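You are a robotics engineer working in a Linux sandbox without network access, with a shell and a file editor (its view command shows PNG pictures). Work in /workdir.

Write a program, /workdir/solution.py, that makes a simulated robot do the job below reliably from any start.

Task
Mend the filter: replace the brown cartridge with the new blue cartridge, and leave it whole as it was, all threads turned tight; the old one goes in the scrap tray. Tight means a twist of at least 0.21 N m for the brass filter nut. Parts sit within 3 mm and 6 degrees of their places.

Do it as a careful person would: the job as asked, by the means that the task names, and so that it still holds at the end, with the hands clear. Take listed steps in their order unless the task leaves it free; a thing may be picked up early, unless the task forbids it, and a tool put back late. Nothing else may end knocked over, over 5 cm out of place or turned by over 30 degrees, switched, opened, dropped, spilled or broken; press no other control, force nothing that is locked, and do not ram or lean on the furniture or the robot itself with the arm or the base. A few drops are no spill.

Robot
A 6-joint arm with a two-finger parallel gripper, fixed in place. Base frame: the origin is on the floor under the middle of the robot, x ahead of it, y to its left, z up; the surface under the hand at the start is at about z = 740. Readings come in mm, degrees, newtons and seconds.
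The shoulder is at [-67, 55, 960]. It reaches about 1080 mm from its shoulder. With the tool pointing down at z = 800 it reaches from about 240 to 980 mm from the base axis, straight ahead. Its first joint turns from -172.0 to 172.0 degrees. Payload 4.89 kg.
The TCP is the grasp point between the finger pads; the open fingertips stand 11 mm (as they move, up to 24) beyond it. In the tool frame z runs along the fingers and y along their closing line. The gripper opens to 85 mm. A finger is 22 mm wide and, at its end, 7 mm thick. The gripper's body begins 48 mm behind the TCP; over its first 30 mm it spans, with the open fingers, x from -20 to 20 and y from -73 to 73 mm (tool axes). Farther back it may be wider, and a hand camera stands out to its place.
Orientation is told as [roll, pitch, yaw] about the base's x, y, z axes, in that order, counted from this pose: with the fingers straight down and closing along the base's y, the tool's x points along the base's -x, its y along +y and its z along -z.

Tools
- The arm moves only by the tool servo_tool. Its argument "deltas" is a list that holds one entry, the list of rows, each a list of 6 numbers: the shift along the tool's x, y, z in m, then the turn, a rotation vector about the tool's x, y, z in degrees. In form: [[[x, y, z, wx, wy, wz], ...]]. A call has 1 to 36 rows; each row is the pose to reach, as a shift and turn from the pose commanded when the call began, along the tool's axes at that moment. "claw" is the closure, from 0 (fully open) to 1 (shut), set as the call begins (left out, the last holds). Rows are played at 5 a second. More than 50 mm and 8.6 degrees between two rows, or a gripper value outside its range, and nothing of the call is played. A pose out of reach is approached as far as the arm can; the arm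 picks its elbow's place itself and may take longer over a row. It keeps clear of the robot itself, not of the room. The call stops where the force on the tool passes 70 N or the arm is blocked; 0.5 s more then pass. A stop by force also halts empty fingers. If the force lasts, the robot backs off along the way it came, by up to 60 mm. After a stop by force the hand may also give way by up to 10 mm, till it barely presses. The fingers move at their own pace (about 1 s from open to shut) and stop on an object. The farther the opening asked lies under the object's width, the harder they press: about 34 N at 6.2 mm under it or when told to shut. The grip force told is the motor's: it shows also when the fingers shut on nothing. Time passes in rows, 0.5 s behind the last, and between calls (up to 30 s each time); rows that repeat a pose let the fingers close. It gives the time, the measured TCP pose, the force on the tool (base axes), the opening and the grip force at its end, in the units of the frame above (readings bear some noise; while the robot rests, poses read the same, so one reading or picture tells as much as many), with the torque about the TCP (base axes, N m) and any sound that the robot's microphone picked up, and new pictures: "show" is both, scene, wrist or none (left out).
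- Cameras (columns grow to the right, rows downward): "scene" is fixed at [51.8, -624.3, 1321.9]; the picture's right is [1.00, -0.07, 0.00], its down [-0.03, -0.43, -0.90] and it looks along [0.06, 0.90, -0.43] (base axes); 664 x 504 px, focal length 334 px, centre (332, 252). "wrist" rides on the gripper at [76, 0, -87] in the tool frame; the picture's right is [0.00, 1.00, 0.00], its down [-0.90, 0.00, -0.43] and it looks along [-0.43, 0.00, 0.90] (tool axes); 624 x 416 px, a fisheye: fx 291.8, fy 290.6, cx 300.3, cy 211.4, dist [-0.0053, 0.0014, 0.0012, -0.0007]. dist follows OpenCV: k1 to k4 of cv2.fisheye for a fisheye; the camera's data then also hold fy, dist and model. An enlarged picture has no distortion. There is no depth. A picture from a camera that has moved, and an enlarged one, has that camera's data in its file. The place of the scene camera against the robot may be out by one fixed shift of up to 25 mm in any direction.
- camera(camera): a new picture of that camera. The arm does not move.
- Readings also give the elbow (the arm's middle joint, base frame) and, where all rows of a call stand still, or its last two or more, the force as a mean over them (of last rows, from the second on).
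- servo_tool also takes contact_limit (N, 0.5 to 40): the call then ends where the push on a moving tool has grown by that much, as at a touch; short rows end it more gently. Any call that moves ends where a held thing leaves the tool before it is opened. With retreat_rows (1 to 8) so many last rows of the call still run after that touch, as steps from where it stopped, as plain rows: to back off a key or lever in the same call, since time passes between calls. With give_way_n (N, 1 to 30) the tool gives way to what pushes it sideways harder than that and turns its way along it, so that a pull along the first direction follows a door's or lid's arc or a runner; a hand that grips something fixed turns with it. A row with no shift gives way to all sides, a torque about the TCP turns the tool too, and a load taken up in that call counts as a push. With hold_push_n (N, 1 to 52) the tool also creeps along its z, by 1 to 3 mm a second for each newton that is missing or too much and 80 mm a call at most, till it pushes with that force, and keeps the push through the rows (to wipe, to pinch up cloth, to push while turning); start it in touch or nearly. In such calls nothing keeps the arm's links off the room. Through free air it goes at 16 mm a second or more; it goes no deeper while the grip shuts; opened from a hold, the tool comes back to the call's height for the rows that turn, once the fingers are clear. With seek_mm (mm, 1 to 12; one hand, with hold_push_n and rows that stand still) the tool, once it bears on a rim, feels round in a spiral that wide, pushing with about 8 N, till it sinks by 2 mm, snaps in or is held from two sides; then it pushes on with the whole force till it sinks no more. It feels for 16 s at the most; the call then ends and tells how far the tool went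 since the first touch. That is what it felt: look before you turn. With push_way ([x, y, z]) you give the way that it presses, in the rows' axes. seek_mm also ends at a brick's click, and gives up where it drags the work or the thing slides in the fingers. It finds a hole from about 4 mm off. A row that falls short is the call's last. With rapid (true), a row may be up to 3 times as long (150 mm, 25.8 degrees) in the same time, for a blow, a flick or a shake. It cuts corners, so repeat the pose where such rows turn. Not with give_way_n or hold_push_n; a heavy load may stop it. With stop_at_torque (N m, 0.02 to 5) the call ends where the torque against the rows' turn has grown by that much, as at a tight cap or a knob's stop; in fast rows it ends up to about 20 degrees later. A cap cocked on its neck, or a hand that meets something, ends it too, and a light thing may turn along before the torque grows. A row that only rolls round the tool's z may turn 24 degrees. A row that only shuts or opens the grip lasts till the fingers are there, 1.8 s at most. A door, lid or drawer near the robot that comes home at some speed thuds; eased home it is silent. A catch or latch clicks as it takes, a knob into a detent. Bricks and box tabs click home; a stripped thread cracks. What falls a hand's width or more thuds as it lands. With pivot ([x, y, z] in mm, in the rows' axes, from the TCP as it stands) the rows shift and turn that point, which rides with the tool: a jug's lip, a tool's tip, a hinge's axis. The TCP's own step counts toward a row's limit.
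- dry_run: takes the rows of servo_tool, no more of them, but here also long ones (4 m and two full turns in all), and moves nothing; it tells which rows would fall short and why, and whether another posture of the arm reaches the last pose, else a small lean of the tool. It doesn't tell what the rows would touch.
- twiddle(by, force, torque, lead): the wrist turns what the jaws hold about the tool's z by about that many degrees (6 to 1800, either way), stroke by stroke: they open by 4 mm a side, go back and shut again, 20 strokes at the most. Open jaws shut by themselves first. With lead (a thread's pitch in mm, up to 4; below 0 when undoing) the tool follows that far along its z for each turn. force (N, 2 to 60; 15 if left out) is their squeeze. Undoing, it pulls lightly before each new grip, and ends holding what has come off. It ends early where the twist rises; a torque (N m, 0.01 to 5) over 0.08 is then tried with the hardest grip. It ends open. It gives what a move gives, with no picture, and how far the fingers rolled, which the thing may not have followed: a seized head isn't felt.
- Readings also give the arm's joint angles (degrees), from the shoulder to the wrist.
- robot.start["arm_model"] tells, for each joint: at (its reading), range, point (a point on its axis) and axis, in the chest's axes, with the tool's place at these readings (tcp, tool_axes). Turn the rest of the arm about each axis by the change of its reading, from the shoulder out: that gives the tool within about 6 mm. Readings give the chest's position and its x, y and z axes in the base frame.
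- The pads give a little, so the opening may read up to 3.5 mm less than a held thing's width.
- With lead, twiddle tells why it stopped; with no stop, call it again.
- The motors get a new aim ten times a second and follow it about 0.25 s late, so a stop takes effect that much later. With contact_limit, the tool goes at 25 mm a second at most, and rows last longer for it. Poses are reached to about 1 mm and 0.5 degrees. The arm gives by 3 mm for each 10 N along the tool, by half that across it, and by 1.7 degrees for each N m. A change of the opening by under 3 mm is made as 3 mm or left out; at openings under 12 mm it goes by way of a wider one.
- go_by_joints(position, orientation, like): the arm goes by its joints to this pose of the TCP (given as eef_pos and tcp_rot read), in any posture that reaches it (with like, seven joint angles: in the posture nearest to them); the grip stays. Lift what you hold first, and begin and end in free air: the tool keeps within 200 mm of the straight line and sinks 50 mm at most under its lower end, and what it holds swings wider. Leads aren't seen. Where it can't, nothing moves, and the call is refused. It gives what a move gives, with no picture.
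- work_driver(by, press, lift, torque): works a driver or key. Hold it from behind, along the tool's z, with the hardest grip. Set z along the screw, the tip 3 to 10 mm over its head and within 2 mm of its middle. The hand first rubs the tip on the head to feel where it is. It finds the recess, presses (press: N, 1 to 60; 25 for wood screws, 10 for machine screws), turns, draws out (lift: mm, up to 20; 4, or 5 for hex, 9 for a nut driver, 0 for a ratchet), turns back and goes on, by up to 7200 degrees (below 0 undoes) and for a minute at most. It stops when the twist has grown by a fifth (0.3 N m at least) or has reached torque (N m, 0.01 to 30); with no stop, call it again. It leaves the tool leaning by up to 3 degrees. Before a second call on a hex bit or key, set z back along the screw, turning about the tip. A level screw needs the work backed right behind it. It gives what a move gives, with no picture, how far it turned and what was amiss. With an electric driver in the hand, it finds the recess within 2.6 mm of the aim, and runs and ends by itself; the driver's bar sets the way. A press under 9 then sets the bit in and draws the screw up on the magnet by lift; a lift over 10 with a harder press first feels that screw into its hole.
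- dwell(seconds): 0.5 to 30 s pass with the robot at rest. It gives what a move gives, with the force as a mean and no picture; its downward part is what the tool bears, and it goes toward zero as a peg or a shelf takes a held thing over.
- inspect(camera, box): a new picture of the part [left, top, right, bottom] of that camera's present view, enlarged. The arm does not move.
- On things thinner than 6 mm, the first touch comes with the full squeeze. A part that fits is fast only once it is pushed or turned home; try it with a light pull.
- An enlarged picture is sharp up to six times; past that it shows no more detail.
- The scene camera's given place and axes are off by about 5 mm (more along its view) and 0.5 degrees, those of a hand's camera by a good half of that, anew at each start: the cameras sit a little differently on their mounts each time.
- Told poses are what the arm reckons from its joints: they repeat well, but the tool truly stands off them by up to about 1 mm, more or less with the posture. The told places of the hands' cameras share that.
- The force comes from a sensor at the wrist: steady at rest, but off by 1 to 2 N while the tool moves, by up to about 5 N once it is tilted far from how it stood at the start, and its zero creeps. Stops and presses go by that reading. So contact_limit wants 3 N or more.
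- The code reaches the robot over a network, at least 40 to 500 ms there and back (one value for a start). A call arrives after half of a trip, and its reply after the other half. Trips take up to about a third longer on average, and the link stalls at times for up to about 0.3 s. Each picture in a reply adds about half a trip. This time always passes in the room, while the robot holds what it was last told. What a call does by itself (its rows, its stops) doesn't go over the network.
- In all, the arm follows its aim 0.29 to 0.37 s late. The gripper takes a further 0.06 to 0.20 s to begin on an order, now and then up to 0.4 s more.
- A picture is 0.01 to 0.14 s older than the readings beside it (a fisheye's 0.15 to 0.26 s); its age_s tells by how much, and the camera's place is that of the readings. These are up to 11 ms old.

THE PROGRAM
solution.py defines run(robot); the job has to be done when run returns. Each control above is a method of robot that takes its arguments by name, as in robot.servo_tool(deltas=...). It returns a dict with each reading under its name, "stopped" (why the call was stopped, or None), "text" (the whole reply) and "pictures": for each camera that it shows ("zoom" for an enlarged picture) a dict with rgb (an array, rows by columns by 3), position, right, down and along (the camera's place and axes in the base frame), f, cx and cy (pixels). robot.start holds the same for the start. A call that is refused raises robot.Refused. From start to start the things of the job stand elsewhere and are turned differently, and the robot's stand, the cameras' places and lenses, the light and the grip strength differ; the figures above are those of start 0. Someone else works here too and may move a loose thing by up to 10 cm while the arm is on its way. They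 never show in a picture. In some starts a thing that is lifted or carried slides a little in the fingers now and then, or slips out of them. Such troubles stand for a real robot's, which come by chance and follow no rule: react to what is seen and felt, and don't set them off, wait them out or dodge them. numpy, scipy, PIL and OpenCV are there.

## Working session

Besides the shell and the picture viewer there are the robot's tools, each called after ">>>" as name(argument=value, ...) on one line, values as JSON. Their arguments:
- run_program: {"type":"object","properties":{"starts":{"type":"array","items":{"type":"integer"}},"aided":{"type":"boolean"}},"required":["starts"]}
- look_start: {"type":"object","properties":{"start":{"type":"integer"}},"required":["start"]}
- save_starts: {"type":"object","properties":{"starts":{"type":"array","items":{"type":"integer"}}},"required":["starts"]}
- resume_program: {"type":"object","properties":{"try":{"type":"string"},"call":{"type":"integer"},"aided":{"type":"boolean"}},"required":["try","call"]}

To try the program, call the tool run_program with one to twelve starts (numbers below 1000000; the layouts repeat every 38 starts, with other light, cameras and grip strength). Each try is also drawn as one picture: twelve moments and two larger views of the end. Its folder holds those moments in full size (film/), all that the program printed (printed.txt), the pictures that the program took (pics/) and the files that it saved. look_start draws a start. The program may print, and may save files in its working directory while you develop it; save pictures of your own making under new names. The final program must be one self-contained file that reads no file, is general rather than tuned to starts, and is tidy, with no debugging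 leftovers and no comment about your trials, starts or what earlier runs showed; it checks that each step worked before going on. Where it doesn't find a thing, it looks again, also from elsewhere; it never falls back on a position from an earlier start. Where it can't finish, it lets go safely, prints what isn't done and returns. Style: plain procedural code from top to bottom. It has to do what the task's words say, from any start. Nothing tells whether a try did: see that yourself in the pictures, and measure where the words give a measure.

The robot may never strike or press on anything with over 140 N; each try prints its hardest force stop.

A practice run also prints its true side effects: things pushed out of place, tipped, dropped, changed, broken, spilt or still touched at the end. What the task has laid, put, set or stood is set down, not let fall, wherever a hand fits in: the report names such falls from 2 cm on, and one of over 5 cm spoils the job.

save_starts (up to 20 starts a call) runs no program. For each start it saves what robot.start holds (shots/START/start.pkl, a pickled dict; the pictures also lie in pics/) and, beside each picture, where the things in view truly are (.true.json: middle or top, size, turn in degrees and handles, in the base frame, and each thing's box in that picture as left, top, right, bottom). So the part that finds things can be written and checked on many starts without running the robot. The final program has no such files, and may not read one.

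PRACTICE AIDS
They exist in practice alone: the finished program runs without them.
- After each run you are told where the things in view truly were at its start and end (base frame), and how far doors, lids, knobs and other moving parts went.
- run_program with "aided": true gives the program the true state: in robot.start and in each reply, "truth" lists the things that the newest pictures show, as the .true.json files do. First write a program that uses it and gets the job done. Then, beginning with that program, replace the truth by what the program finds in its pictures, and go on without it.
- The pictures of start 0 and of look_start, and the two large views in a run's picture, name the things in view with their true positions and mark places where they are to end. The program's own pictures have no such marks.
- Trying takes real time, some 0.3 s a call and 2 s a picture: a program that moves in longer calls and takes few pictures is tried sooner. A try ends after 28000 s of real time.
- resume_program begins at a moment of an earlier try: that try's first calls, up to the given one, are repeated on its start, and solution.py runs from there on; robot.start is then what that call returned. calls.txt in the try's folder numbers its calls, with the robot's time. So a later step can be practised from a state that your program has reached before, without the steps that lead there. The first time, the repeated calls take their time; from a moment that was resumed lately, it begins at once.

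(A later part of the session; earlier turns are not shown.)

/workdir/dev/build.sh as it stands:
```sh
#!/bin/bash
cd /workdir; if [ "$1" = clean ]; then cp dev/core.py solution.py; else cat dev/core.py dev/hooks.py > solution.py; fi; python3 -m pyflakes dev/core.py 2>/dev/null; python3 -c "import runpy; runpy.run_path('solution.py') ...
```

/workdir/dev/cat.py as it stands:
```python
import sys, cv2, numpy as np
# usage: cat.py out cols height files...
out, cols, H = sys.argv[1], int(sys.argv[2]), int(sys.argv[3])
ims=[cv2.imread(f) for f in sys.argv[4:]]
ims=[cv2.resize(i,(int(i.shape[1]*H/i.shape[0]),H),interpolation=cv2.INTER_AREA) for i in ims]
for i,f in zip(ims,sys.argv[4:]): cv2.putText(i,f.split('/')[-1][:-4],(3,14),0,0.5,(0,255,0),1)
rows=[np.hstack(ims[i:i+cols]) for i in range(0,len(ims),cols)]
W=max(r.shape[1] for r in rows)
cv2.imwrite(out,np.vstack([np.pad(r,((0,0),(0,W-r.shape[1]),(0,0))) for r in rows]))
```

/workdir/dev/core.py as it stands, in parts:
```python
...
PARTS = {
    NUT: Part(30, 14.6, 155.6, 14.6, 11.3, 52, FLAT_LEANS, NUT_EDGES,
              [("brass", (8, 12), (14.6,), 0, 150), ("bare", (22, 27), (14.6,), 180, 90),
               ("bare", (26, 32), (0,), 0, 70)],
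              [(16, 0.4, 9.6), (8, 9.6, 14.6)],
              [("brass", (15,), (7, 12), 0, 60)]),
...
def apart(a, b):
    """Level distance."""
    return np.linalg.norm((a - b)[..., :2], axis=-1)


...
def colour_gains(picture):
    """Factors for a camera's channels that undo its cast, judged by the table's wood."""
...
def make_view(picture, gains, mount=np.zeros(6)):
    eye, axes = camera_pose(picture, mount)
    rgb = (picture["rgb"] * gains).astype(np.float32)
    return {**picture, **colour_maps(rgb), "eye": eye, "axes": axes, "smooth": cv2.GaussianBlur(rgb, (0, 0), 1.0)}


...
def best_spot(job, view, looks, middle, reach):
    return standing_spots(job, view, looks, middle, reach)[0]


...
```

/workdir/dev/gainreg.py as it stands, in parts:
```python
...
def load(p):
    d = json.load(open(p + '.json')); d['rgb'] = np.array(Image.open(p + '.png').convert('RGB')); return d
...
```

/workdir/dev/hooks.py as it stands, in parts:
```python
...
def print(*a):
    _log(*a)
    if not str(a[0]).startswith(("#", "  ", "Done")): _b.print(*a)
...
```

```bash
cd /workdir && cat > dev/hintreg.py <<'EOF'
import sys; sys.path.insert(0, 'dev')
import core as c, pickle, glob, json, numpy as np, cv2, re
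from types import SimpleNamespace
from multiprocessing import Pool
cv2.setNumThreads(1)
def one(d):
    st = pickle.load(open(d + '/start.pkl', 'rb')); s = int(d.split('/')[-1]); T = {}
    for f in glob.glob(d + '/pics/*.true.json') + glob.glob(f'shots/{s % 38}/pics/*.true.json'):
        for t in json.load(open(f))['things']: T[t['name']] = np.array(t.get('centre', t.get('top')))
    rod = T['brown cartridge']
    job = SimpleNamespace(table=740., first_joint=np.array(st['arm_model']['point'][0]))
    views = [c.make_view(p, c.colour_gains(p)) for p in st['pictures'].values()]
    first = None
    for k, (looks, enough) in enumerate(((c.FILTER_LOOKS, 0.04), (c.PARTS[c.NEW].looks, 0.4), (c.TRAY_LOOKS, 0.5))):
        spot, score = max((c.best_spot(job, v, looks, np.zeros(3), 1100) for v in views), key=lambda h: h[1])
        if score > enough and c.apart(spot, rod) < 400: first = k; break
    w = st['pictures']['wrist']['rgb'].astype(np.float32).mean(2)
    sharp = np.percentile(abs(cv2.Laplacian(cv2.GaussianBlur(w, (0, 0), 0.8), -1)), 99.5); grain = np.median(abs(w - cv2.medianBlur(w, 3))[100:250, 150:450]) + np.mean(abs(w - cv2.medianBlur(w, 3))[100:250, 150:450])
    return s, -1 if first is None else first, *np.log(c.colour_gains(st['pictures']['wrist'])), sharp / w.mean() * 100, grain / w.mean() * 100
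if __name__ == '__main__':
    with Pool(2) as P: R = np.array(P.map(one, [d for d in glob.glob('shots/*') if int(d.split('/')[-1]) > 1000]))
    print(len(R), 'first useful hint (filter, blue, tray, none):', [(R[:, 1] == k).sum() for k in (0, 1, 2, -1)], R[R[:, 1] < 0, 0])
    F = {'red': R[:, 2] - R[:, 3], 'blue': R[:, 4] - R[:, 3], 'bright': R[:, 3], 'sharp': R[:, 5], 'grain': R[:, 6]}
    for n, v in F.items():
        o = np.argsort(v); print(n, 'median %.2f' % np.median(v), 'low', [(int(R[k, 0]), round(v[k], 2)) for k in o[:2]], 'high', [(int(R[k, 0]), round(v[k], 2)) for k in o[-2:]])
EOF
python3 dev/hintreg.py; dev/build.sh clean
```

```text
100 first useful hint (filter, blue, tray, none): [np.int64(94), np.int64(6), np.int64(0), np.int64(0)] []
red median -0.01 low [(697017, np.float64(-0.1)), (297017, np.float64(-0.07))] high [(867012, np.float64(0.07)), (443008, np.float64(0.08))]
blue median -0.01 low [(867012, np.float64(-0.11)), (43008, np.float64(-0.09))] high [(843008, np.float64(0.08)), (697017, np.float64(0.11))]
bright median -0.02 low [(619004, np.float64(-0.35)), (867012, np.float64(-0.31))] high [(673013, np.float64(0.25)), (837007, np.float64(0.28))]
sharp median 31.74 low [(401001, np.float64(16.85)), (709019, np.float64(17.75))] high [(297017, np.float64(46.03)), (237007, np.float64(46.38))]
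grain median 0.99 low [(867012, np.float64(0.24)), (891016, np.float64(0.32))] high [(915020, np.float64(2.33)), (407002, np.float64(2.49))]
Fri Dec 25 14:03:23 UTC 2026
```

>>> run_program(starts=[60233,697017,867012,443008,619004,837007,673013,401001,709019,407002,915020,237007])

```text
start 60233: the program ran to its end; ended at 550 s after 349 calls; force stops 0; side effects: none; picture: runs/033_start60233/film.png
truly, at the start (base frame, mm): blue cartridge middle [721.0, 378.0, 777.0], turned -92.0 degrees; strainer disc middle [626.0, 555.0, 867.0], turned -45.0 degrees; clear filter bowl middle [626.0, 555.0, 828.0], turned -45.0 degrees; brass filter nut middle [626.0, 555.0, 888.0], turned -45.0 degrees; brown cartridge middle [626.0, 555.0, 822.0], turned -45.0 degrees; scrap top [873.0, 308.0, 744.0], turned -45.0 degrees
truly, at the end (base frame, mm): blue cartridge middle [627.0, 554.0, 822.0], turned -46.0 degrees; clear filter bowl middle [625.0, 555.0, 828.0], turned -34.0 degrees; brass filter nut middle [626.0, 555.0, 888.0], turned -155.0 degrees; brown cartridge middle [874.0, 306.0, 781.0], turned -68.0 degrees; scrap top [873.0, 308.0, 744.0], turned -45.0 degrees; leaflet middle [694.0, 790.0, 873.0], turned -37.0 degrees; scrap tray middle [873.0, 308.0, 752.0], turned -45.0 degrees
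Done: take off the nut.
Done: take off the bowl.
Done: take off the strainer disc.
Done: put the brown cartridge in the scrap tray.
Done: fit the blue cartridge.
Done: refit the strainer disc.
Done: refit the bowl.
The nut is down and took 0.32 N m.
Done: screw the nut tight.
The filter is mended.

start 697017: the program ran to its end; ended at 676 s after 375 calls; force stops 0; side effects: none; picture: runs/033_start697017/film.png
truly, at the start (base frame, mm): blue cartridge middle [433.0, 369.0, 777.0], turned 32.0 degrees; strainer disc middle [484.0, 626.0, 867.0], turned -45.0 degrees; clear filter bowl middle [484.0, 626.0, 828.0], turned -45.0 degrees; brass filter nut middle [484.0, 626.0, 888.0], turned -45.0 degrees; brown cartridge middle [484.0, 626.0, 822.0], turned -45.0 degrees; scrap top [655.0, 438.0, 744.0], turned 5.0 degrees; scrap tray middle [655.0, 438.0, 752.0], turned 5.0 degrees
truly, at the end (base frame, mm): blue cartridge middle [485.0, 626.0, 822.0], turned 48.0 degrees; clear filter bowl middle [485.0, 625.0, 828.0], turned -64.0 degrees; brass filter nut middle [484.0, 626.0, 888.0], turned -135.0 degrees; brown cartridge middle [657.0, 437.0, 781.0], turned -64.0 degrees; scrap top [655.0, 438.0, 744.0], turned 5.0 degrees; scrap tray middle [655.0, 438.0, 752.0], turned 5.0 degrees; leaflet middle [572.0, 963.0, 873.0], turned -53.0 degrees
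Done: take off the nut.
Done: take off the bowl.
Done: take off the strainer disc.
Done: put the brown cartridge in the scrap tray.
Done: fit the blue cartridge.
Done: refit the strainer disc.
Done: refit the bowl.
The nut is down and took 0.32 N m.
Done: screw the nut tight.
The filter is mended.

start 867012: the program ran to its end; ended at 612 s after 370 calls; force stops 0; side effects: none; picture: runs/033_start867012/film.png
truly, at the start (base frame, mm): blue cartridge middle [913.0, -269.0, 777.0], turned 40.0 degrees; strainer disc middle [900.0, -185.0, 867.0], turned -180.0 degrees; clear filter bowl middle [900.0, -185.0, 828.0], turned -180.0 degrees; brass filter nut middle [900.0, -185.0, 888.0], turned -180.0 degrees; brown cartridge middle [900.0, -185.0, 822.0], turned 180.0 degrees; scrap top [620.0, -148.0, 744.0], turned 86.0 degrees
truly, at the end (base frame, mm): blue cartridge middle [901.0, -185.0, 822.0], turned 49.0 degrees; strainer disc middle [900.0, -184.0, 867.0], turned 127.0 degrees; clear filter bowl middle [901.0, -185.0, 828.0], turned -166.0 degrees; brass filter nut middle [900.0, -185.0, 888.0], turned 63.0 degrees; brown cartridge middle [621.0, -150.0, 781.0], turned 173.0 degrees; scrap top [620.0, -148.0, 744.0], turned 86.0 degrees; leaflet middle [946.0, -433.0, 873.0], turned -174.0 degrees; scrap tray middle [620.0, -148.0, 752.0], turned 86.0 degrees
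Done: take off the nut.
Trying again: the bowl slipped out of the fingers.
Done: take off the bowl.
Trying again: the strainer disc slipped out of the fingers.
Done: take off the strainer disc.
Done: put the brown cartridge in the scrap tray.
Done: fit the blue cartridge.
Done: refit the strainer disc.
Done: refit the bowl.
The nut is down and took 0.50 N m.
Done: screw the nut tight.
The filter is mended.

start 443008: the program ran to its end; ended at 624 s after 353 calls; force stops 0; side effects: none; picture: runs/033_start443008/film.png
truly, at the start (base frame, mm): blue cartridge middle [913.0, -269.0, 777.0], turned 40.0 degrees; strainer disc middle [900.0, -185.0, 867.0], turned -180.0 degrees; clear filter bowl middle [900.0, -185.0, 828.0], turned -180.0 degrees; brass filter nut middle [900.0, -185.0, 888.0], turned -180.0 degrees; brown cartridge middle [900.0, -185.0, 822.0], turned 180.0 degrees; scrap top [620.0, -148.0, 744.0], turned 86.0 degrees
truly, at the end (base frame, mm): blue cartridge middle [900.0, -185.0, 822.0], turned 45.0 degrees; strainer disc middle [900.0, -185.0, 867.0], turned 162.0 degrees; clear filter bowl middle [899.0, -185.0, 828.0], turned -170.0 degrees; brass filter nut middle [900.0, -185.0, 888.0], turned 78.0 degrees; brown cartridge middle [620.0, -150.0, 781.0], turned 173.0 degrees; scrap top [620.0, -148.0, 744.0], turned 86.0 degrees; leaflet middle [946.0, -433.0, 873.0], turned -174.0 degrees; scrap tray middle [620.0, -148.0, 752.0], turned 86.0 degrees
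Done: take off the nut.
Done: take off the bowl.
Done: take off the strainer disc.
Done: put the brown cartridge in the scrap tray.
Done: fit the blue cartridge.
Done: refit the strainer disc.
Done: refit the bowl.
The nut is down and took 0.39 N m.
Done: screw the nut tight.
The filter is mended.

start 619004: the program ran to its end; ended at 598 s after 338 calls; force stops 0; side effects: none; picture: runs/033_start619004/film.png
truly, at the start (base frame, mm): blue cartridge middle [492.0, 502.0, 777.0], turned 85.0 degrees; strainer disc middle [590.0, 590.0, 867.0], turned -45.0 degrees; clear filter bowl middle [590.0, 590.0, 828.0], turned -45.0 degrees; brass filter nut middle [590.0, 590.0, 888.0], turned -45.0 degrees; brown cartridge middle [590.0, 590.0, 822.0], turned -45.0 degrees; scrap top [838.0, 343.0, 744.0], turned -45.0 degrees
truly, at the end (base frame, mm): blue cartridge middle [590.0, 590.0, 822.0], turned 86.0 degrees; clear filter bowl middle [591.0, 591.0, 828.0], turned -58.0 degrees; brass filter nut middle [590.0, 590.0, 888.0], turned -140.0 degrees; brown cartridge middle [840.0, 342.0, 781.0], turned -69.0 degrees; scrap top [838.0, 343.0, 744.0], turned -45.0 degrees; leaflet middle [742.0, 721.0, 873.0], turned -41.0 degrees; scrap tray middle [838.0, 343.0, 752.0], turned -45.0 degrees
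Done: take off the nut.
Done: take off the bowl.
Done: take off the strainer disc.
Done: put the brown cartridge in the scrap tray.
Done: fit the blue cartridge.
Done: refit the strainer disc.
Done: refit the bowl.
The nut is down and took 0.32 N m.
Done: screw the nut tight.
The filter is mended.

start 837007: the program ran to its end; ended at 576 s after 349 calls; force stops 0; side effects: none; picture: runs/033_start837007/film.png
truly, at the start (base frame, mm): blue cartridge middle [589.0, 346.0, 777.0], turned 28.0 degrees; strainer disc middle [484.0, 626.0, 867.0], turned -45.0 degrees; clear filter bowl middle [484.0, 626.0, 828.0], turned -45.0 degrees; brass filter nut middle [484.0, 626.0, 888.0], turned -45.0 degrees; brown cartridge middle [484.0, 626.0, 822.0], turned -45.0 degrees; scrap top [732.0, 378.0, 744.0], turned -45.0 degrees
truly, at the end (base frame, mm): blue cartridge middle [484.0, 625.0, 822.0], turned 54.0 degrees; clear filter bowl middle [485.0, 626.0, 828.0], turned -58.0 degrees; brass filter nut middle [484.0, 626.0, 888.0], turned -150.0 degrees; brown cartridge middle [734.0, 376.0, 781.0], turned -72.0 degrees; scrap top [732.0, 378.0, 744.0], turned -45.0 degrees; leaflet middle [576.0, 820.0, 873.0], turned -40.0 degrees; scrap tray middle [732.0, 378.0, 752.0], turned -45.0 degrees
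Done: take off the nut.
Done: take off the bowl.
Done: take off the strainer disc.
Done: put the brown cartridge in the scrap tray.
Done: fit the blue cartridge.
Done: refit the strainer disc.
Done: refit the bowl.
The nut is down and took 0.35 N m.
Done: screw the nut tight.
The filter is mended.

start 673013: the program ran to its end; ended at 677 s after 383 calls; force stops 0; side effects: none; picture: runs/033_start673013/film.png
truly, at the start (base frame, mm): blue cartridge middle [174.0, 587.0, 777.0], turned -146.0 degrees; strainer disc middle [50.0, 785.0, 867.0], turned 0.0 degrees; clear filter bowl middle [50.0, 785.0, 828.0], turned 0.0 degrees; brass filter nut middle [50.0, 785.0, 888.0], turned 0.0 degrees; brown cartridge middle [50.0, 785.0, 822.0], turned 0.0 degrees; scrap top [400.0, 785.0, 744.0], turned 0.0 degrees
truly, at the end (base frame, mm): blue cartridge middle [50.0, 784.0, 822.0], turned -132.0 degrees; clear filter bowl middle [51.0, 785.0, 828.0], turned -20.0 degrees; brass filter nut middle [50.0, 785.0, 888.0], turned -109.0 degrees; brown cartridge middle [403.0, 786.0, 781.0], turned -23.0 degrees; scrap top [400.0, 785.0, 744.0], turned 0.0 degrees; leaflet middle [-15.0, 1016.0, 873.0], turned -18.0 degrees; scrap tray middle [400.0, 785.0, 752.0], turned 0.0 degrees
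Done: take off the nut.
Done: take off the bowl.
Done: take off the strainer disc.
Done: put the brown cartridge in the scrap tray.
Done: fit the blue cartridge.
Done: refit the strainer disc.
Done: refit the bowl.
The nut is down and took 0.32 N m.
Done: screw the nut tight.
The filter is mended.

start 401001: the program ran to its end; ended at 569 s after 336 calls; force stops 0; side effects: none; picture: runs/033_start401001/film.png
truly, at the start (base frame, mm): blue cartridge middle [458.0, -485.0, 777.0], turned 32.0 degrees; strainer disc middle [626.0, -485.0, 867.0], turned -135.0 degrees; clear filter bowl middle [626.0, -485.0, 828.0], turned -135.0 degrees; brass filter nut middle [626.0, -485.0, 888.0], turned -135.0 degrees; brown cartridge middle [626.0, -485.0, 822.0], turned -135.0 degrees; scrap top [378.0, -732.0, 744.0], turned -135.0 degrees
truly, at the end (base frame, mm): blue cartridge middle [626.0, -484.0, 822.0], turned 43.0 degrees; strainer disc middle [625.0, -485.0, 867.0], turned -108.0 degrees; clear filter bowl middle [626.0, -485.0, 828.0], turned -133.0 degrees; brass filter nut middle [626.0, -485.0, 888.0], turned 108.0 degrees; brown cartridge middle [376.0, -736.0, 781.0], turned -160.0 degrees; scrap top [378.0, -732.0, 744.0], turned -135.0 degrees; leaflet middle [947.0, -490.0, 873.0], turned -146.0 degrees; scrap tray middle [378.0, -732.0, 752.0], turned -135.0 degrees
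Done: take off the nut.
Done: take off the bowl.
Done: take off the strainer disc.
Done: put the brown cartridge in the scrap tray.
Done: fit the blue cartridge.
Done: refit the strainer disc.
Done: refit the bowl.
The nut is down and took 0.33 N m.
Done: screw the nut tight.
The filter is mended.

start 709019: the program ran to its end; ended at 676 s after 441 calls; force stops 0; side effects: none; picture: runs/033_start709019/film.png
truly, at the start (base frame, mm): blue cartridge middle [671.0, 566.0, 777.0], turned 3.0 degrees; clear filter bowl middle [555.0, 696.0, 828.0], turned -45.0 degrees; brass filter nut middle [555.0, 696.0, 888.0], turned -45.0 degrees; brown cartridge middle [555.0, 696.0, 822.0], turned -45.0 degrees; scrap top [803.0, 449.0, 744.0], turned -45.0 degrees
truly, at the end (base frame, mm): blue cartridge middle [555.0, 697.0, 822.0], turned 15.0 degrees; strainer disc middle [555.0, 696.0, 867.0], turned 30.0 degrees; clear filter bowl middle [555.0, 696.0, 828.0], turned -39.0 degrees; brass filter nut middle [555.0, 696.0, 888.0], turned -166.0 degrees; brown cartridge middle [803.0, 448.0, 781.0], turned -68.0 degrees; scrap top [803.0, 449.0, 744.0], turned -45.0 degrees; leaflet middle [656.0, 853.0, 873.0], turned -42.0 degrees; scrap tray middle [803.0, 449.0, 752.0], turned -45.0 degrees
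Done: take off the nut.
Done: take off the bowl.
Done: take off the strainer disc.
Done: put the brown cartridge in the scrap tray.
Done: fit the blue cartridge.
Trying again: the strainer disc slipped out of the fingers.
The strainer disc has fallen over.
The strainer disc has fallen over.
Done: refit the strainer disc.
Done: refit the bowl.
The nut is down and took 0.48 N m.
Done: screw the nut tight.
The filter is mended.

start 407002: the program ran to its end; ended at 650 s after 352 calls; force stops 0; side effects: none; picture: runs/033_start407002/film.png
truly, at the start (base frame, mm): blue cartridge middle [492.0, 502.0, 777.0], turned 85.0 degrees; strainer disc middle [590.0, 590.0, 867.0], turned -45.0 degrees; clear filter bowl middle [590.0, 590.0, 828.0], turned -45.0 degrees; brass filter nut middle [590.0, 590.0, 888.0], turned -45.0 degrees; brown cartridge middle [590.0, 590.0, 822.0], turned -45.0 degrees; scrap top [838.0, 343.0, 744.0], turned -45.0 degrees
truly, at the end (base frame, mm): blue cartridge middle [591.0, 590.0, 822.0], turned 85.0 degrees; clear filter bowl middle [590.0, 590.0, 828.0], turned -58.0 degrees; brass filter nut middle [590.0, 590.0, 888.0], turned -141.0 degrees; brown cartridge middle [837.0, 342.0, 781.0], turned -68.0 degrees; scrap top [838.0, 343.0, 744.0], turned -45.0 degrees; leaflet middle [742.0, 721.0, 873.0], turned -41.0 degrees; scrap tray middle [838.0, 343.0, 752.0], turned -45.0 degrees
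Done: take off the nut.
Done: take off the bowl.
Done: take off the strainer disc.
Done: put the brown cartridge in the scrap tray.
Done: fit the blue cartridge.
Done: refit the strainer disc.
Done: refit the bowl.
The nut is down and took 0.33 N m.
Done: screw the nut tight.
The filter is mended.

start 915020: the program ran to its end; ended at 922 s after 675 calls; force stops 0; side effects: none; picture: runs/033_start915020/film.png
truly, at the start (base frame, mm): blue cartridge middle [600.0, 412.0, 777.0], turned 75.0 degrees; clear filter bowl middle [555.0, 555.0, 828.0], turned -45.0 degrees; brass filter nut middle [555.0, 555.0, 888.0], turned -45.0 degrees; brown cartridge middle [555.0, 555.0, 822.0], turned -45.0 degrees; scrap top [803.0, 308.0, 744.0], turned -45.0 degrees
truly, at the end (base frame, mm): blue cartridge middle [556.0, 555.0, 822.0], turned 81.0 degrees; clear filter bowl middle [556.0, 555.0, 828.0], turned -154.0 degrees; brass filter nut middle [555.0, 555.0, 888.0], turned -173.0 degrees; brown cartridge middle [803.0, 307.0, 781.0], turned -78.0 degrees; scrap top [803.0, 308.0, 744.0], turned -45.0 degrees; leaflet middle [712.0, 724.0, 873.0], turned -24.0 degrees; scrap tray middle [803.0, 308.0, 752.0], turned -45.0 degrees
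Done: take off the nut.
Trying again: the bowl slipped out of the fingers.
The bowl has fallen over.
The bowl has fallen over.
Done: take off the bowl.
Done: take off the strainer disc.
Trying again: the brown cartridge slid down to the fingertips.
Done: put the brown cartridge in the scrap tray.
Done: fit the blue cartridge.
Trying again: the strainer disc slipped out of the fingers.
Done: refit the strainer disc.
Trying again: the bowl slipped out of the fingers.
The bowl has fallen over.
The bowl has fallen over.
Done: refit the bowl.
The nut is down and took 0.52 N m.
Done: screw the nut tight.
The filter is mended.

start 237007: the program ran to its end; ended at 614 s after 405 calls; force stops 0; side effects: none; picture: runs/033_start237007/film.png
truly, at the start (base frame, mm): blue cartridge middle [653.0, -146.0, 777.0], turned 44.0 degrees; strainer disc middle [735.0, 0.0, 867.0], turned -90.0 degrees; clear filter bowl middle [735.0, 0.0, 828.0], turned -90.0 degrees; brass filter nut middle [735.0, 0.0, 888.0], turned -90.0 degrees; brown cartridge middle [735.0, 0.0, 822.0], turned -90.0 degrees; scrap top [735.0, -350.0, 744.0], turned -90.0 degrees
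truly, at the end (base frame, mm): blue cartridge middle [735.0, 1.0, 822.0], turned 59.0 degrees; strainer disc middle [735.0, 0.0, 867.0], turned -69.0 degrees; clear filter bowl middle [735.0, 0.0, 828.0], turned -108.0 degrees; brass filter nut middle [735.0, 0.0, 888.0], turned -179.0 degrees; brown cartridge middle [734.0, -353.0, 781.0], turned -108.0 degrees; scrap top [735.0, -350.0, 744.0], turned -90.0 degrees; leaflet middle [959.0, 73.0, 873.0], turned -106.0 degrees; scrap tray middle [735.0, -350.0, 752.0], turned -90.0 degrees
Done: take off the nut.
Done: take off the bowl.
Done: take off the strainer disc.
Trying again: the brown cartridge slipped out of the fingers.
Done: put the brown cartridge in the scrap tray.
Done: fit the blue cartridge.
Done: refit the strainer disc.
Done: refit the bowl.
Trying again: the nut slipped out of the fingers.
The nut is down and took 0.43 N m.
Done: screw the nut tight.
The filter is mended.
```

>>> run_program(starts=[2718,31415,86420,141421,223606,316227,424242,577215,662607,777001,866025,990001])

```text
start 2718: the program ran to its end; ended at 546 s after 336 calls; force stops 0; side effects: none; picture: runs/034_start2718/film.png
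truly, at the start (base frame, mm): blue cartridge middle [656.0, -52.0, 777.0], turned 132.0 degrees; strainer disc middle [735.0, 150.0, 867.0], turned -90.0 degrees; clear filter bowl middle [735.0, 150.0, 828.0], turned -90.0 degrees; brass filter nut middle [735.0, 150.0, 888.0], turned -90.0 degrees; brown cartridge middle [735.0, 150.0, 822.0], turned -90.0 degrees; scrap top [735.0, -200.0, 744.0], turned -90.0 degrees
truly, at the end (base frame, mm): blue cartridge middle [734.0, 150.0, 822.0], turned 152.0 degrees; strainer disc middle [735.0, 151.0, 867.0], turned -115.0 degrees; clear filter bowl middle [735.0, 150.0, 828.0], turned -81.0 degrees; brass filter nut middle [735.0, 150.0, 888.0], turned 149.0 degrees; brown cartridge middle [737.0, -202.0, 781.0], turned -119.0 degrees; scrap top [735.0, -200.0, 744.0], turned -90.0 degrees; leaflet middle [996.0, 319.0, 873.0], turned -70.0 degrees; scrap tray middle [735.0, -200.0, 752.0], turned -90.0 degrees
Done: take off the nut.
Done: take off the bowl.
Done: take off the strainer disc.
Done: put the brown cartridge in the scrap tray.
Done: fit the blue cartridge.
Done: refit the strainer disc.
Done: refit the bowl.
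The nut is down and took 0.33 N m.
Done: screw the nut tight.
The filter is mended.

start 31415: the program ran to its end; ended at 568 s after 335 calls; force stops 0; side effects: none; picture: runs/034_start31415/film.png
truly, at the start (base frame, mm): blue cartridge middle [822.0, 566.0, 777.0], turned -70.0 degrees; strainer disc middle [626.0, 626.0, 867.0], turned -45.0 degrees; clear filter bowl middle [626.0, 626.0, 828.0], turned -45.0 degrees; brass filter nut middle [626.0, 626.0, 888.0], turned -45.0 degrees; brown cartridge middle [626.0, 626.0, 822.0], turned -45.0 degrees; scrap top [798.0, 385.0, 744.0], turned 95.0 degrees
truly, at the end (base frame, mm): blue cartridge middle [625.0, 626.0, 822.0], turned -60.0 degrees; clear filter bowl middle [625.0, 626.0, 828.0], turned -50.0 degrees; brass filter nut middle [626.0, 626.0, 888.0], turned -139.0 degrees; brown cartridge middle [798.0, 384.0, 781.0], turned -66.0 degrees; scrap top [798.0, 385.0, 744.0], turned 95.0 degrees; leaflet middle [692.0, 905.0, 873.0], turned -65.0 degrees; scrap tray middle [798.0, 385.0, 752.0], turned 95.0 degrees
Done: take off the nut.
Done: take off the bowl.
Done: take off the strainer disc.
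Done: put the brown cartridge in the scrap tray.
Done: fit the blue cartridge.
Done: refit the strainer disc.
Done: refit the bowl.
The nut is down and took 0.36 N m.
Done: screw the nut tight.
The filter is mended.

start 86420: the program ran to its end; ended at 637 s after 360 calls; force stops 0; side effects: none; picture: runs/034_start86420/film.png
truly, at the start (base frame, mm): blue cartridge middle [777.0, 632.0, 777.0], turned -137.0 degrees; strainer disc middle [661.0, 590.0, 867.0], turned -45.0 degrees; clear filter bowl middle [661.0, 590.0, 828.0], turned -45.0 degrees; brass filter nut middle [661.0, 590.0, 888.0], turned -45.0 degrees; brown cartridge middle [661.0, 590.0, 822.0], turned -45.0 degrees; scrap top [909.0, 343.0, 744.0], turned -45.0 degrees
truly, at the end (base frame, mm): blue cartridge middle [661.0, 591.0, 822.0], turned -150.0 degrees; clear filter bowl middle [662.0, 590.0, 828.0], turned -47.0 degrees; brass filter nut middle [661.0, 590.0, 888.0], turned -141.0 degrees; brown cartridge middle [910.0, 340.0, 781.0], turned -66.0 degrees; scrap top [909.0, 343.0, 744.0], turned -45.0 degrees; leaflet middle [747.0, 883.0, 873.0], turned -40.0 degrees; scrap tray middle [909.0, 343.0, 752.0], turned -45.0 degrees
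Done: take off the nut.
Done: take off the bowl.
Done: take off the strainer disc.
Done: put the brown cartridge in the scrap tray.
Done: fit the blue cartridge.
Done: refit the strainer disc.
Trying again: the bowl slipped out of the fingers.
Done: refit the bowl.
The nut is down and took 0.33 N m.
Done: screw the nut tight.
The filter is mended.

start 141421: the program ran to its end; ended at 547 s after 345 calls; force stops 0; side effects: none; picture: runs/034_start141421/film.png
truly, at the start (base frame, mm): blue cartridge middle [610.0, 609.0, 777.0], turned -177.0 degrees; strainer disc middle [484.0, 697.0, 867.0], turned -45.0 degrees; clear filter bowl middle [484.0, 697.0, 828.0], turned -45.0 degrees; brass filter nut middle [484.0, 697.0, 888.0], turned -45.0 degrees; brown cartridge middle [484.0, 697.0, 822.0], turned -45.0 degrees; scrap top [732.0, 449.0, 744.0], turned -45.0 degrees
truly, at the end (base frame, mm): blue cartridge middle [484.0, 696.0, 822.0], turned 179.0 degrees; strainer disc middle [484.0, 696.0, 867.0], turned -65.0 degrees; clear filter bowl middle [484.0, 696.0, 828.0], turned -37.0 degrees; brass filter nut middle [484.0, 697.0, 888.0], turned -157.0 degrees; brown cartridge middle [731.0, 446.0, 781.0], turned -71.0 degrees; scrap top [732.0, 449.0, 744.0], turned -45.0 degrees; leaflet middle [622.0, 884.0, 873.0], turned -55.0 degrees; scrap tray middle [732.0, 449.0, 752.0], turned -45.0 degrees
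Done: take off the nut.
Done: take off the bowl.
Done: take off the strainer disc.
Done: put the brown cartridge in the scrap tray.
Done: fit the blue cartridge.
Done: refit the strainer disc.
Done: refit the bowl.
The nut is down and took 0.34 N m.
Done: screw the nut tight.
The filter is mended.

start 223606: the program ran to its end; ended at 1424 s after 902 calls; force stops 0; side effects: none; picture: runs/034_start223606/film.png
truly, at the start (base frame, mm): blue cartridge middle [404.0, 583.0, 777.0], turned 153.0 degrees; clear filter bowl middle [555.0, 696.0, 828.0], turned -45.0 degrees; brown cartridge middle [555.0, 696.0, 822.0], turned -45.0 degrees; scrap top [803.0, 449.0, 744.0], turned -45.0 degrees
truly, at the end (base frame, mm): blue cartridge middle [554.0, 696.0, 822.0], turned -121.0 degrees; clear filter bowl middle [554.0, 697.0, 828.0], turned -59.0 degrees; brass filter nut middle [555.0, 696.0, 888.0], turned 63.0 degrees; brown cartridge middle [803.0, 449.0, 781.0], turned -69.0 degrees; scrap top [803.0, 449.0, 744.0], turned -45.0 degrees; leaflet middle [689.0, 864.0, 873.0], turned -45.0 degrees; scrap tray middle [803.0, 449.0, 752.0], turned -45.0 degrees
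Trying again: the nut slipped out of the fingers.
The nut has fallen over.
The nut has fallen over.
The nut has fallen over.
The nut has fallen over.
Trying again: the nut slipped out of the fingers.
Trying again: the nut slipped out of the fingers.
Done: take off the nut.
Done: take off the bowl.
Done: take off the strainer disc.
Done: put the brown cartridge in the scrap tray.
Trying again: the blue cartridge slipped out of the fingers.
The blue cartridge has fallen over.
Trying again: the blue cartridge slipped out of the fingers.
The blue cartridge has fallen over.
The blue cartridge has fallen over.
The blue cartridge has fallen over.
Trying again: the blue cartridge slipped out of the fingers.
The blue cartridge has fallen over.
Trying again: the blue cartridge slipped out of the fingers.
The blue cartridge has fallen over.
Trying again: the blue cartridge slipped out of the fingers.
Done: fit the blue cartridge.
Done: refit the strainer disc.
Done: refit the bowl.
The nut is down and took 0.34 N m.
Done: screw the nut tight.
The filter is mended.

start 316227: the program ran to its end; ended at 731 s after 495 calls; force stops 0; side effects: none; picture: runs/034_start316227/film.png
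truly, at the start (base frame, mm): blue cartridge middle [750.0, 559.0, 777.0], turned -2.0 degrees; strainer disc middle [626.0, 626.0, 867.0], turned -45.0 degrees; clear filter bowl middle [626.0, 626.0, 828.0], turned -45.0 degrees; brass filter nut middle [626.0, 626.0, 888.0], turned -45.0 degrees; brown cartridge middle [626.0, 626.0, 822.0], turned -45.0 degrees; scrap top [767.0, 361.0, 744.0], turned 46.0 degrees
truly, at the end (base frame, mm): blue cartridge middle [626.0, 626.0, 822.0], turned 6.0 degrees; clear filter bowl middle [626.0, 625.0, 828.0], turned 84.0 degrees; brass filter nut middle [626.0, 626.0, 888.0], turned -148.0 degrees; brown cartridge middle [769.0, 359.0, 781.0], turned -57.0 degrees; scrap top [767.0, 361.0, 744.0], turned 46.0 degrees; leaflet middle [806.0, 789.0, 873.0], turned -46.0 degrees; scrap tray middle [767.0, 361.0, 752.0], turned 46.0 degrees
Done: take off the nut.
Trying again: the bowl slipped out of the fingers.
The bowl has fallen over.
Trying again: the bowl slipped out of the fingers.
The bowl has fallen over.
Done: take off the bowl.
Done: take off the strainer disc.
Trying again: the brown cartridge slipped out of the fingers.
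Done: put the brown cartridge in the scrap tray.
Done: fit the blue cartridge.
Done: refit the strainer disc.
Done: refit the bowl.
The nut is down and took 0.32 N m.
Done: screw the nut tight.
The filter is mended.

start 424242: the program ran to its end; ended at 851 s after 529 calls; force stops 0; side effects: none; picture: runs/034_start424242/film.png
truly, at the start (base frame, mm): blue cartridge middle [648.0, -9.0, 777.0], turned 170.0 degrees; strainer disc middle [785.0, 150.0, 867.0], turned -90.0 degrees; clear filter bowl middle [785.0, 150.0, 828.0], turned -90.0 degrees; brass filter nut middle [785.0, 150.0, 888.0], turned -90.0 degrees; brown cartridge middle [785.0, 150.0, 822.0], turned -90.0 degrees; scrap top [785.0, -200.0, 744.0], turned -90.0 degrees
truly, at the end (base frame, mm): blue cartridge middle [785.0, 150.0, 822.0], turned -174.0 degrees; clear filter bowl middle [785.0, 150.0, 828.0], turned -120.0 degrees; brass filter nut middle [785.0, 150.0, 888.0], turned -4.0 degrees; brown cartridge middle [786.0, -203.0, 781.0], turned -160.0 degrees; scrap top [785.0, -200.0, 744.0], turned -90.0 degrees; leaflet middle [1085.0, 188.0, 873.0], turned -92.0 degrees; scrap tray middle [785.0, -200.0, 752.0], turned -90.0 degrees
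Trying again: the nut slipped out of the fingers.
Done: take off the nut.
Done: take off the bowl.
Done: take off the strainer disc.
Trying again: the brown cartridge slipped out of the fingers.
The brown cartridge has fallen over.
The brown cartridge has fallen over.
Done: put the brown cartridge in the scrap tray.
Done: fit the blue cartridge.
Done: refit the strainer disc.
Done: refit the bowl.
The nut is down and took 0.44 N m.
Done: screw the nut tight.
The filter is mended.

start 577215: the program ran to its end; ended at 590 s after 363 calls; force stops 0; side effects: none; picture: runs/034_start577215/film.png
truly, at the start (base frame, mm): blue cartridge middle [174.0, 587.0, 777.0], turned -146.0 degrees; strainer disc middle [50.0, 785.0, 867.0], turned 0.0 degrees; clear filter bowl middle [50.0, 785.0, 828.0], turned 0.0 degrees; brass filter nut middle [50.0, 785.0, 888.0], turned 0.0 degrees; brown cartridge middle [50.0, 785.0, 822.0], turned 0.0 degrees; scrap top [400.0, 785.0, 744.0], turned 0.0 degrees
truly, at the end (base frame, mm): blue cartridge middle [50.0, 785.0, 822.0], turned -137.0 degrees; strainer disc middle [49.0, 784.0, 867.0], turned 26.0 degrees; clear filter bowl middle [50.0, 786.0, 828.0], turned -20.0 degrees; brass filter nut middle [50.0, 785.0, 888.0], turned -125.0 degrees; brown cartridge middle [400.0, 785.0, 781.0], turned -23.0 degrees; scrap top [400.0, 785.0, 744.0], turned 0.0 degrees; leaflet middle [-16.0, 1016.0, 873.0], turned -18.0 degrees; scrap tray middle [400.0, 785.0, 752.0], turned 0.0 degrees
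Done: take off the nut.
Done: take off the bowl.
Done: take off the strainer disc.
Done: put the brown cartridge in the scrap tray.
Done: fit the blue cartridge.
Done: refit the strainer disc.
Done: refit the bowl.
The nut is down and took 0.32 N m.
Done: screw the nut tight.
The filter is mended.

start 662607: the program ran to its end; ended at 596 s after 359 calls; force stops 0; side effects: none; picture: runs/034_start662607/film.png
truly, at the start (base frame, mm): blue cartridge middle [653.0, -146.0, 777.0], turned 44.0 degrees; strainer disc middle [735.0, 0.0, 867.0], turned -90.0 degrees; clear filter bowl middle [735.0, 0.0, 828.0], turned -90.0 degrees; brass filter nut middle [735.0, 0.0, 888.0], turned -90.0 degrees; brown cartridge middle [735.0, 0.0, 822.0], turned -90.0 degrees; scrap top [735.0, -350.0, 744.0], turned -90.0 degrees
truly, at the end (base frame, mm): blue cartridge middle [736.0, 0.0, 822.0], turned 60.0 degrees; strainer disc middle [735.0, 1.0, 867.0], turned -70.0 degrees; clear filter bowl middle [735.0, 1.0, 828.0], turned -103.0 degrees; brass filter nut middle [735.0, 0.0, 888.0], turned 165.0 degrees; brown cartridge middle [735.0, -351.0, 781.0], turned -116.0 degrees; scrap top [735.0, -350.0, 744.0], turned -90.0 degrees; leaflet middle [959.0, 73.0, 873.0], turned -106.0 degrees; scrap tray middle [735.0, -350.0, 752.0], turned -90.0 degrees
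Done: take off the nut.
Done: take off the bowl.
Done: take off the strainer disc.
Done: put the brown cartridge in the scrap tray.
Done: fit the blue cartridge.
Done: refit the strainer disc.
Done: refit the bowl.
The nut is down and took 0.40 N m.
Done: screw the nut tight.
The filter is mended.

start 777001: the program ran to its end; ended at 630 s after 394 calls; force stops 0; side effects: none; picture: runs/034_start777001/film.png
truly, at the start (base frame, mm): blue cartridge middle [671.0, 566.0, 777.0], turned 3.0 degrees; strainer disc middle [555.0, 696.0, 867.0], turned -45.0 degrees; clear filter bowl middle [555.0, 696.0, 828.0], turned -45.0 degrees; brass filter nut middle [555.0, 696.0, 888.0], turned -45.0 degrees; brown cartridge middle [555.0, 696.0, 822.0], turned -45.0 degrees; scrap top [803.0, 449.0, 744.0], turned -45.0 degrees
truly, at the end (base frame, mm): blue cartridge middle [554.0, 696.0, 822.0], turned -37.0 degrees; strainer disc middle [555.0, 696.0, 867.0], turned -26.0 degrees; clear filter bowl middle [556.0, 696.0, 828.0], turned -57.0 degrees; brass filter nut middle [555.0, 696.0, 888.0], turned -139.0 degrees; brown cartridge middle [802.0, 447.0, 781.0], turned -68.0 degrees; scrap top [803.0, 449.0, 744.0], turned -45.0 degrees; leaflet middle [656.0, 853.0, 873.0], turned -42.0 degrees; scrap tray middle [803.0, 449.0, 752.0], turned -45.0 degrees
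Done: take off the nut.
Done: take off the bowl.
Done: take off the strainer disc.
Done: put the brown cartridge in the scrap tray.
Trying again: the blue cartridge slipped out of the fingers.
Done: fit the blue cartridge.
Done: refit the strainer disc.
Trying again: the bowl slipped out of the fingers.
Done: refit the bowl.
The nut is down and took 0.33 N m.
Done: screw the nut tight.
The filter is mended.

start 866025: the program ran to its end; ended at 683 s after 335 calls; force stops 0; side effects: none; picture: runs/034_start866025/film.png
truly, at the start (base frame, mm): blue cartridge middle [656.0, 26.0, 777.0], turned 43.0 degrees; strainer disc middle [835.0, 100.0, 867.0], turned -90.0 degrees; clear filter bowl middle [835.0, 100.0, 828.0], turned -90.0 degrees; brass filter nut middle [835.0, 100.0, 888.0], turned -90.0 degrees; brown cartridge middle [835.0, 100.0, 822.0], turned -90.0 degrees; scrap top [835.0, -250.0, 744.0], turned -90.0 degrees
truly, at the end (base frame, mm): blue cartridge middle [835.0, 100.0, 822.0], turned 51.0 degrees; strainer disc middle [835.0, 100.0, 867.0], turned -112.0 degrees; clear filter bowl middle [834.0, 100.0, 828.0], turned -79.0 degrees; brass filter nut middle [835.0, 100.0, 888.0], turned 152.0 degrees; brown cartridge middle [836.0, -251.0, 781.0], turned -115.0 degrees; scrap top [835.0, -250.0, 744.0], turned -90.0 degrees; leaflet middle [1056.0, 122.0, 873.0], turned -103.0 degrees; scrap tray middle [835.0, -250.0, 752.0], turned -90.0 degrees
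Done: take off the nut.
Done: take off the bowl.
Done: take off the strainer disc.
Done: put the brown cartridge in the scrap tray.
Done: fit the blue cartridge.
Done: refit the strainer disc.
Done: refit the bowl.
The nut is down and took 0.34 N m.
Done: screw the nut tight.
The filter is mended.

start 990001: the program ran to its end; ended at 700 s after 466 calls; force stops 0; side effects: none; picture: runs/034_start990001/film.png
truly, at the start (base frame, mm): blue cartridge middle [458.0, -485.0, 777.0], turned 32.0 degrees; strainer disc middle [626.0, -484.0, 867.0], turned -135.0 degrees; clear filter bowl middle [626.0, -484.0, 828.0], turned -135.0 degrees; brass filter nut middle [626.0, -484.0, 888.0], turned -135.0 degrees; brown cartridge middle [626.0, -484.0, 822.0], turned -135.0 degrees; scrap top [378.0, -732.0, 744.0], turned -135.0 degrees
truly, at the end (base frame, mm): blue cartridge middle [625.0, -484.0, 822.0], turned 44.0 degrees; clear filter bowl middle [626.0, -485.0, 828.0], turned -152.0 degrees; brass filter nut middle [626.0, -484.0, 888.0], turned 117.0 degrees; brown cartridge middle [377.0, -733.0, 781.0], turned 112.0 degrees; scrap top [378.0, -732.0, 744.0], turned -135.0 degrees; leaflet middle [947.0, -490.0, 873.0], turned -145.0 degrees; scrap tray middle [378.0, -732.0, 752.0], turned -135.0 degrees
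Done: take off the nut.
Done: take off the bowl.
Done: take off the strainer disc.
Trying again: the brown cartridge slipped out of the fingers.
The brown cartridge has fallen over.
The brown cartridge has fallen over.
Done: put the brown cartridge in the scrap tray.
Done: fit the blue cartridge.
Done: refit the strainer disc.
Done: refit the bowl.
The nut is down and took 0.32 N m.
Done: screw the nut tight.
The filter is mended.
```

```bash
cd /workdir && python3 dev/cat.py dev/v.png 8 175 $(ls runs/034_start223606/pics/*zoom.png | sort -V | tail -24); echo "tries with slips: $(grep -l 'slipped' runs/03[34]_*/printed.txt | wc -l) of $(ls -d runs/03[34]_* | wc -l); with a part fallen over: $(grep -l 'fallen over' runs/03[34]_*/printed.txt | wc -l)"; grep -ho "took [0-9.]*" runs/03[34]_*/printed.txt | sort | sed -n '1p;$p'; cmp solution.py runs/034_start990001/solution.py && cmp solution.py dev/core.py && echo "delivered file = last tried file"; python3 dev/lint.py; grep -n "truth\|open(\|pickle\|json\|INJECT" solution.py
```

```text
tries with slips: 10 of 24; with a part fallen over: 6
took 0.32
took 0.52
delivered file = last tried file
```

View /workdir/dev/v.png

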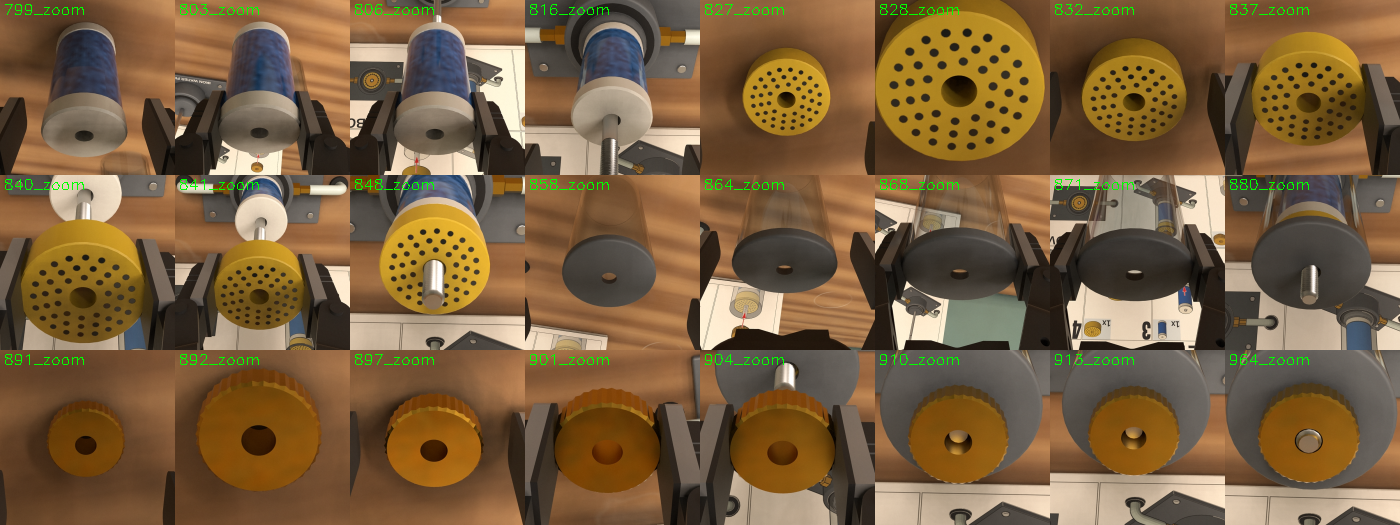

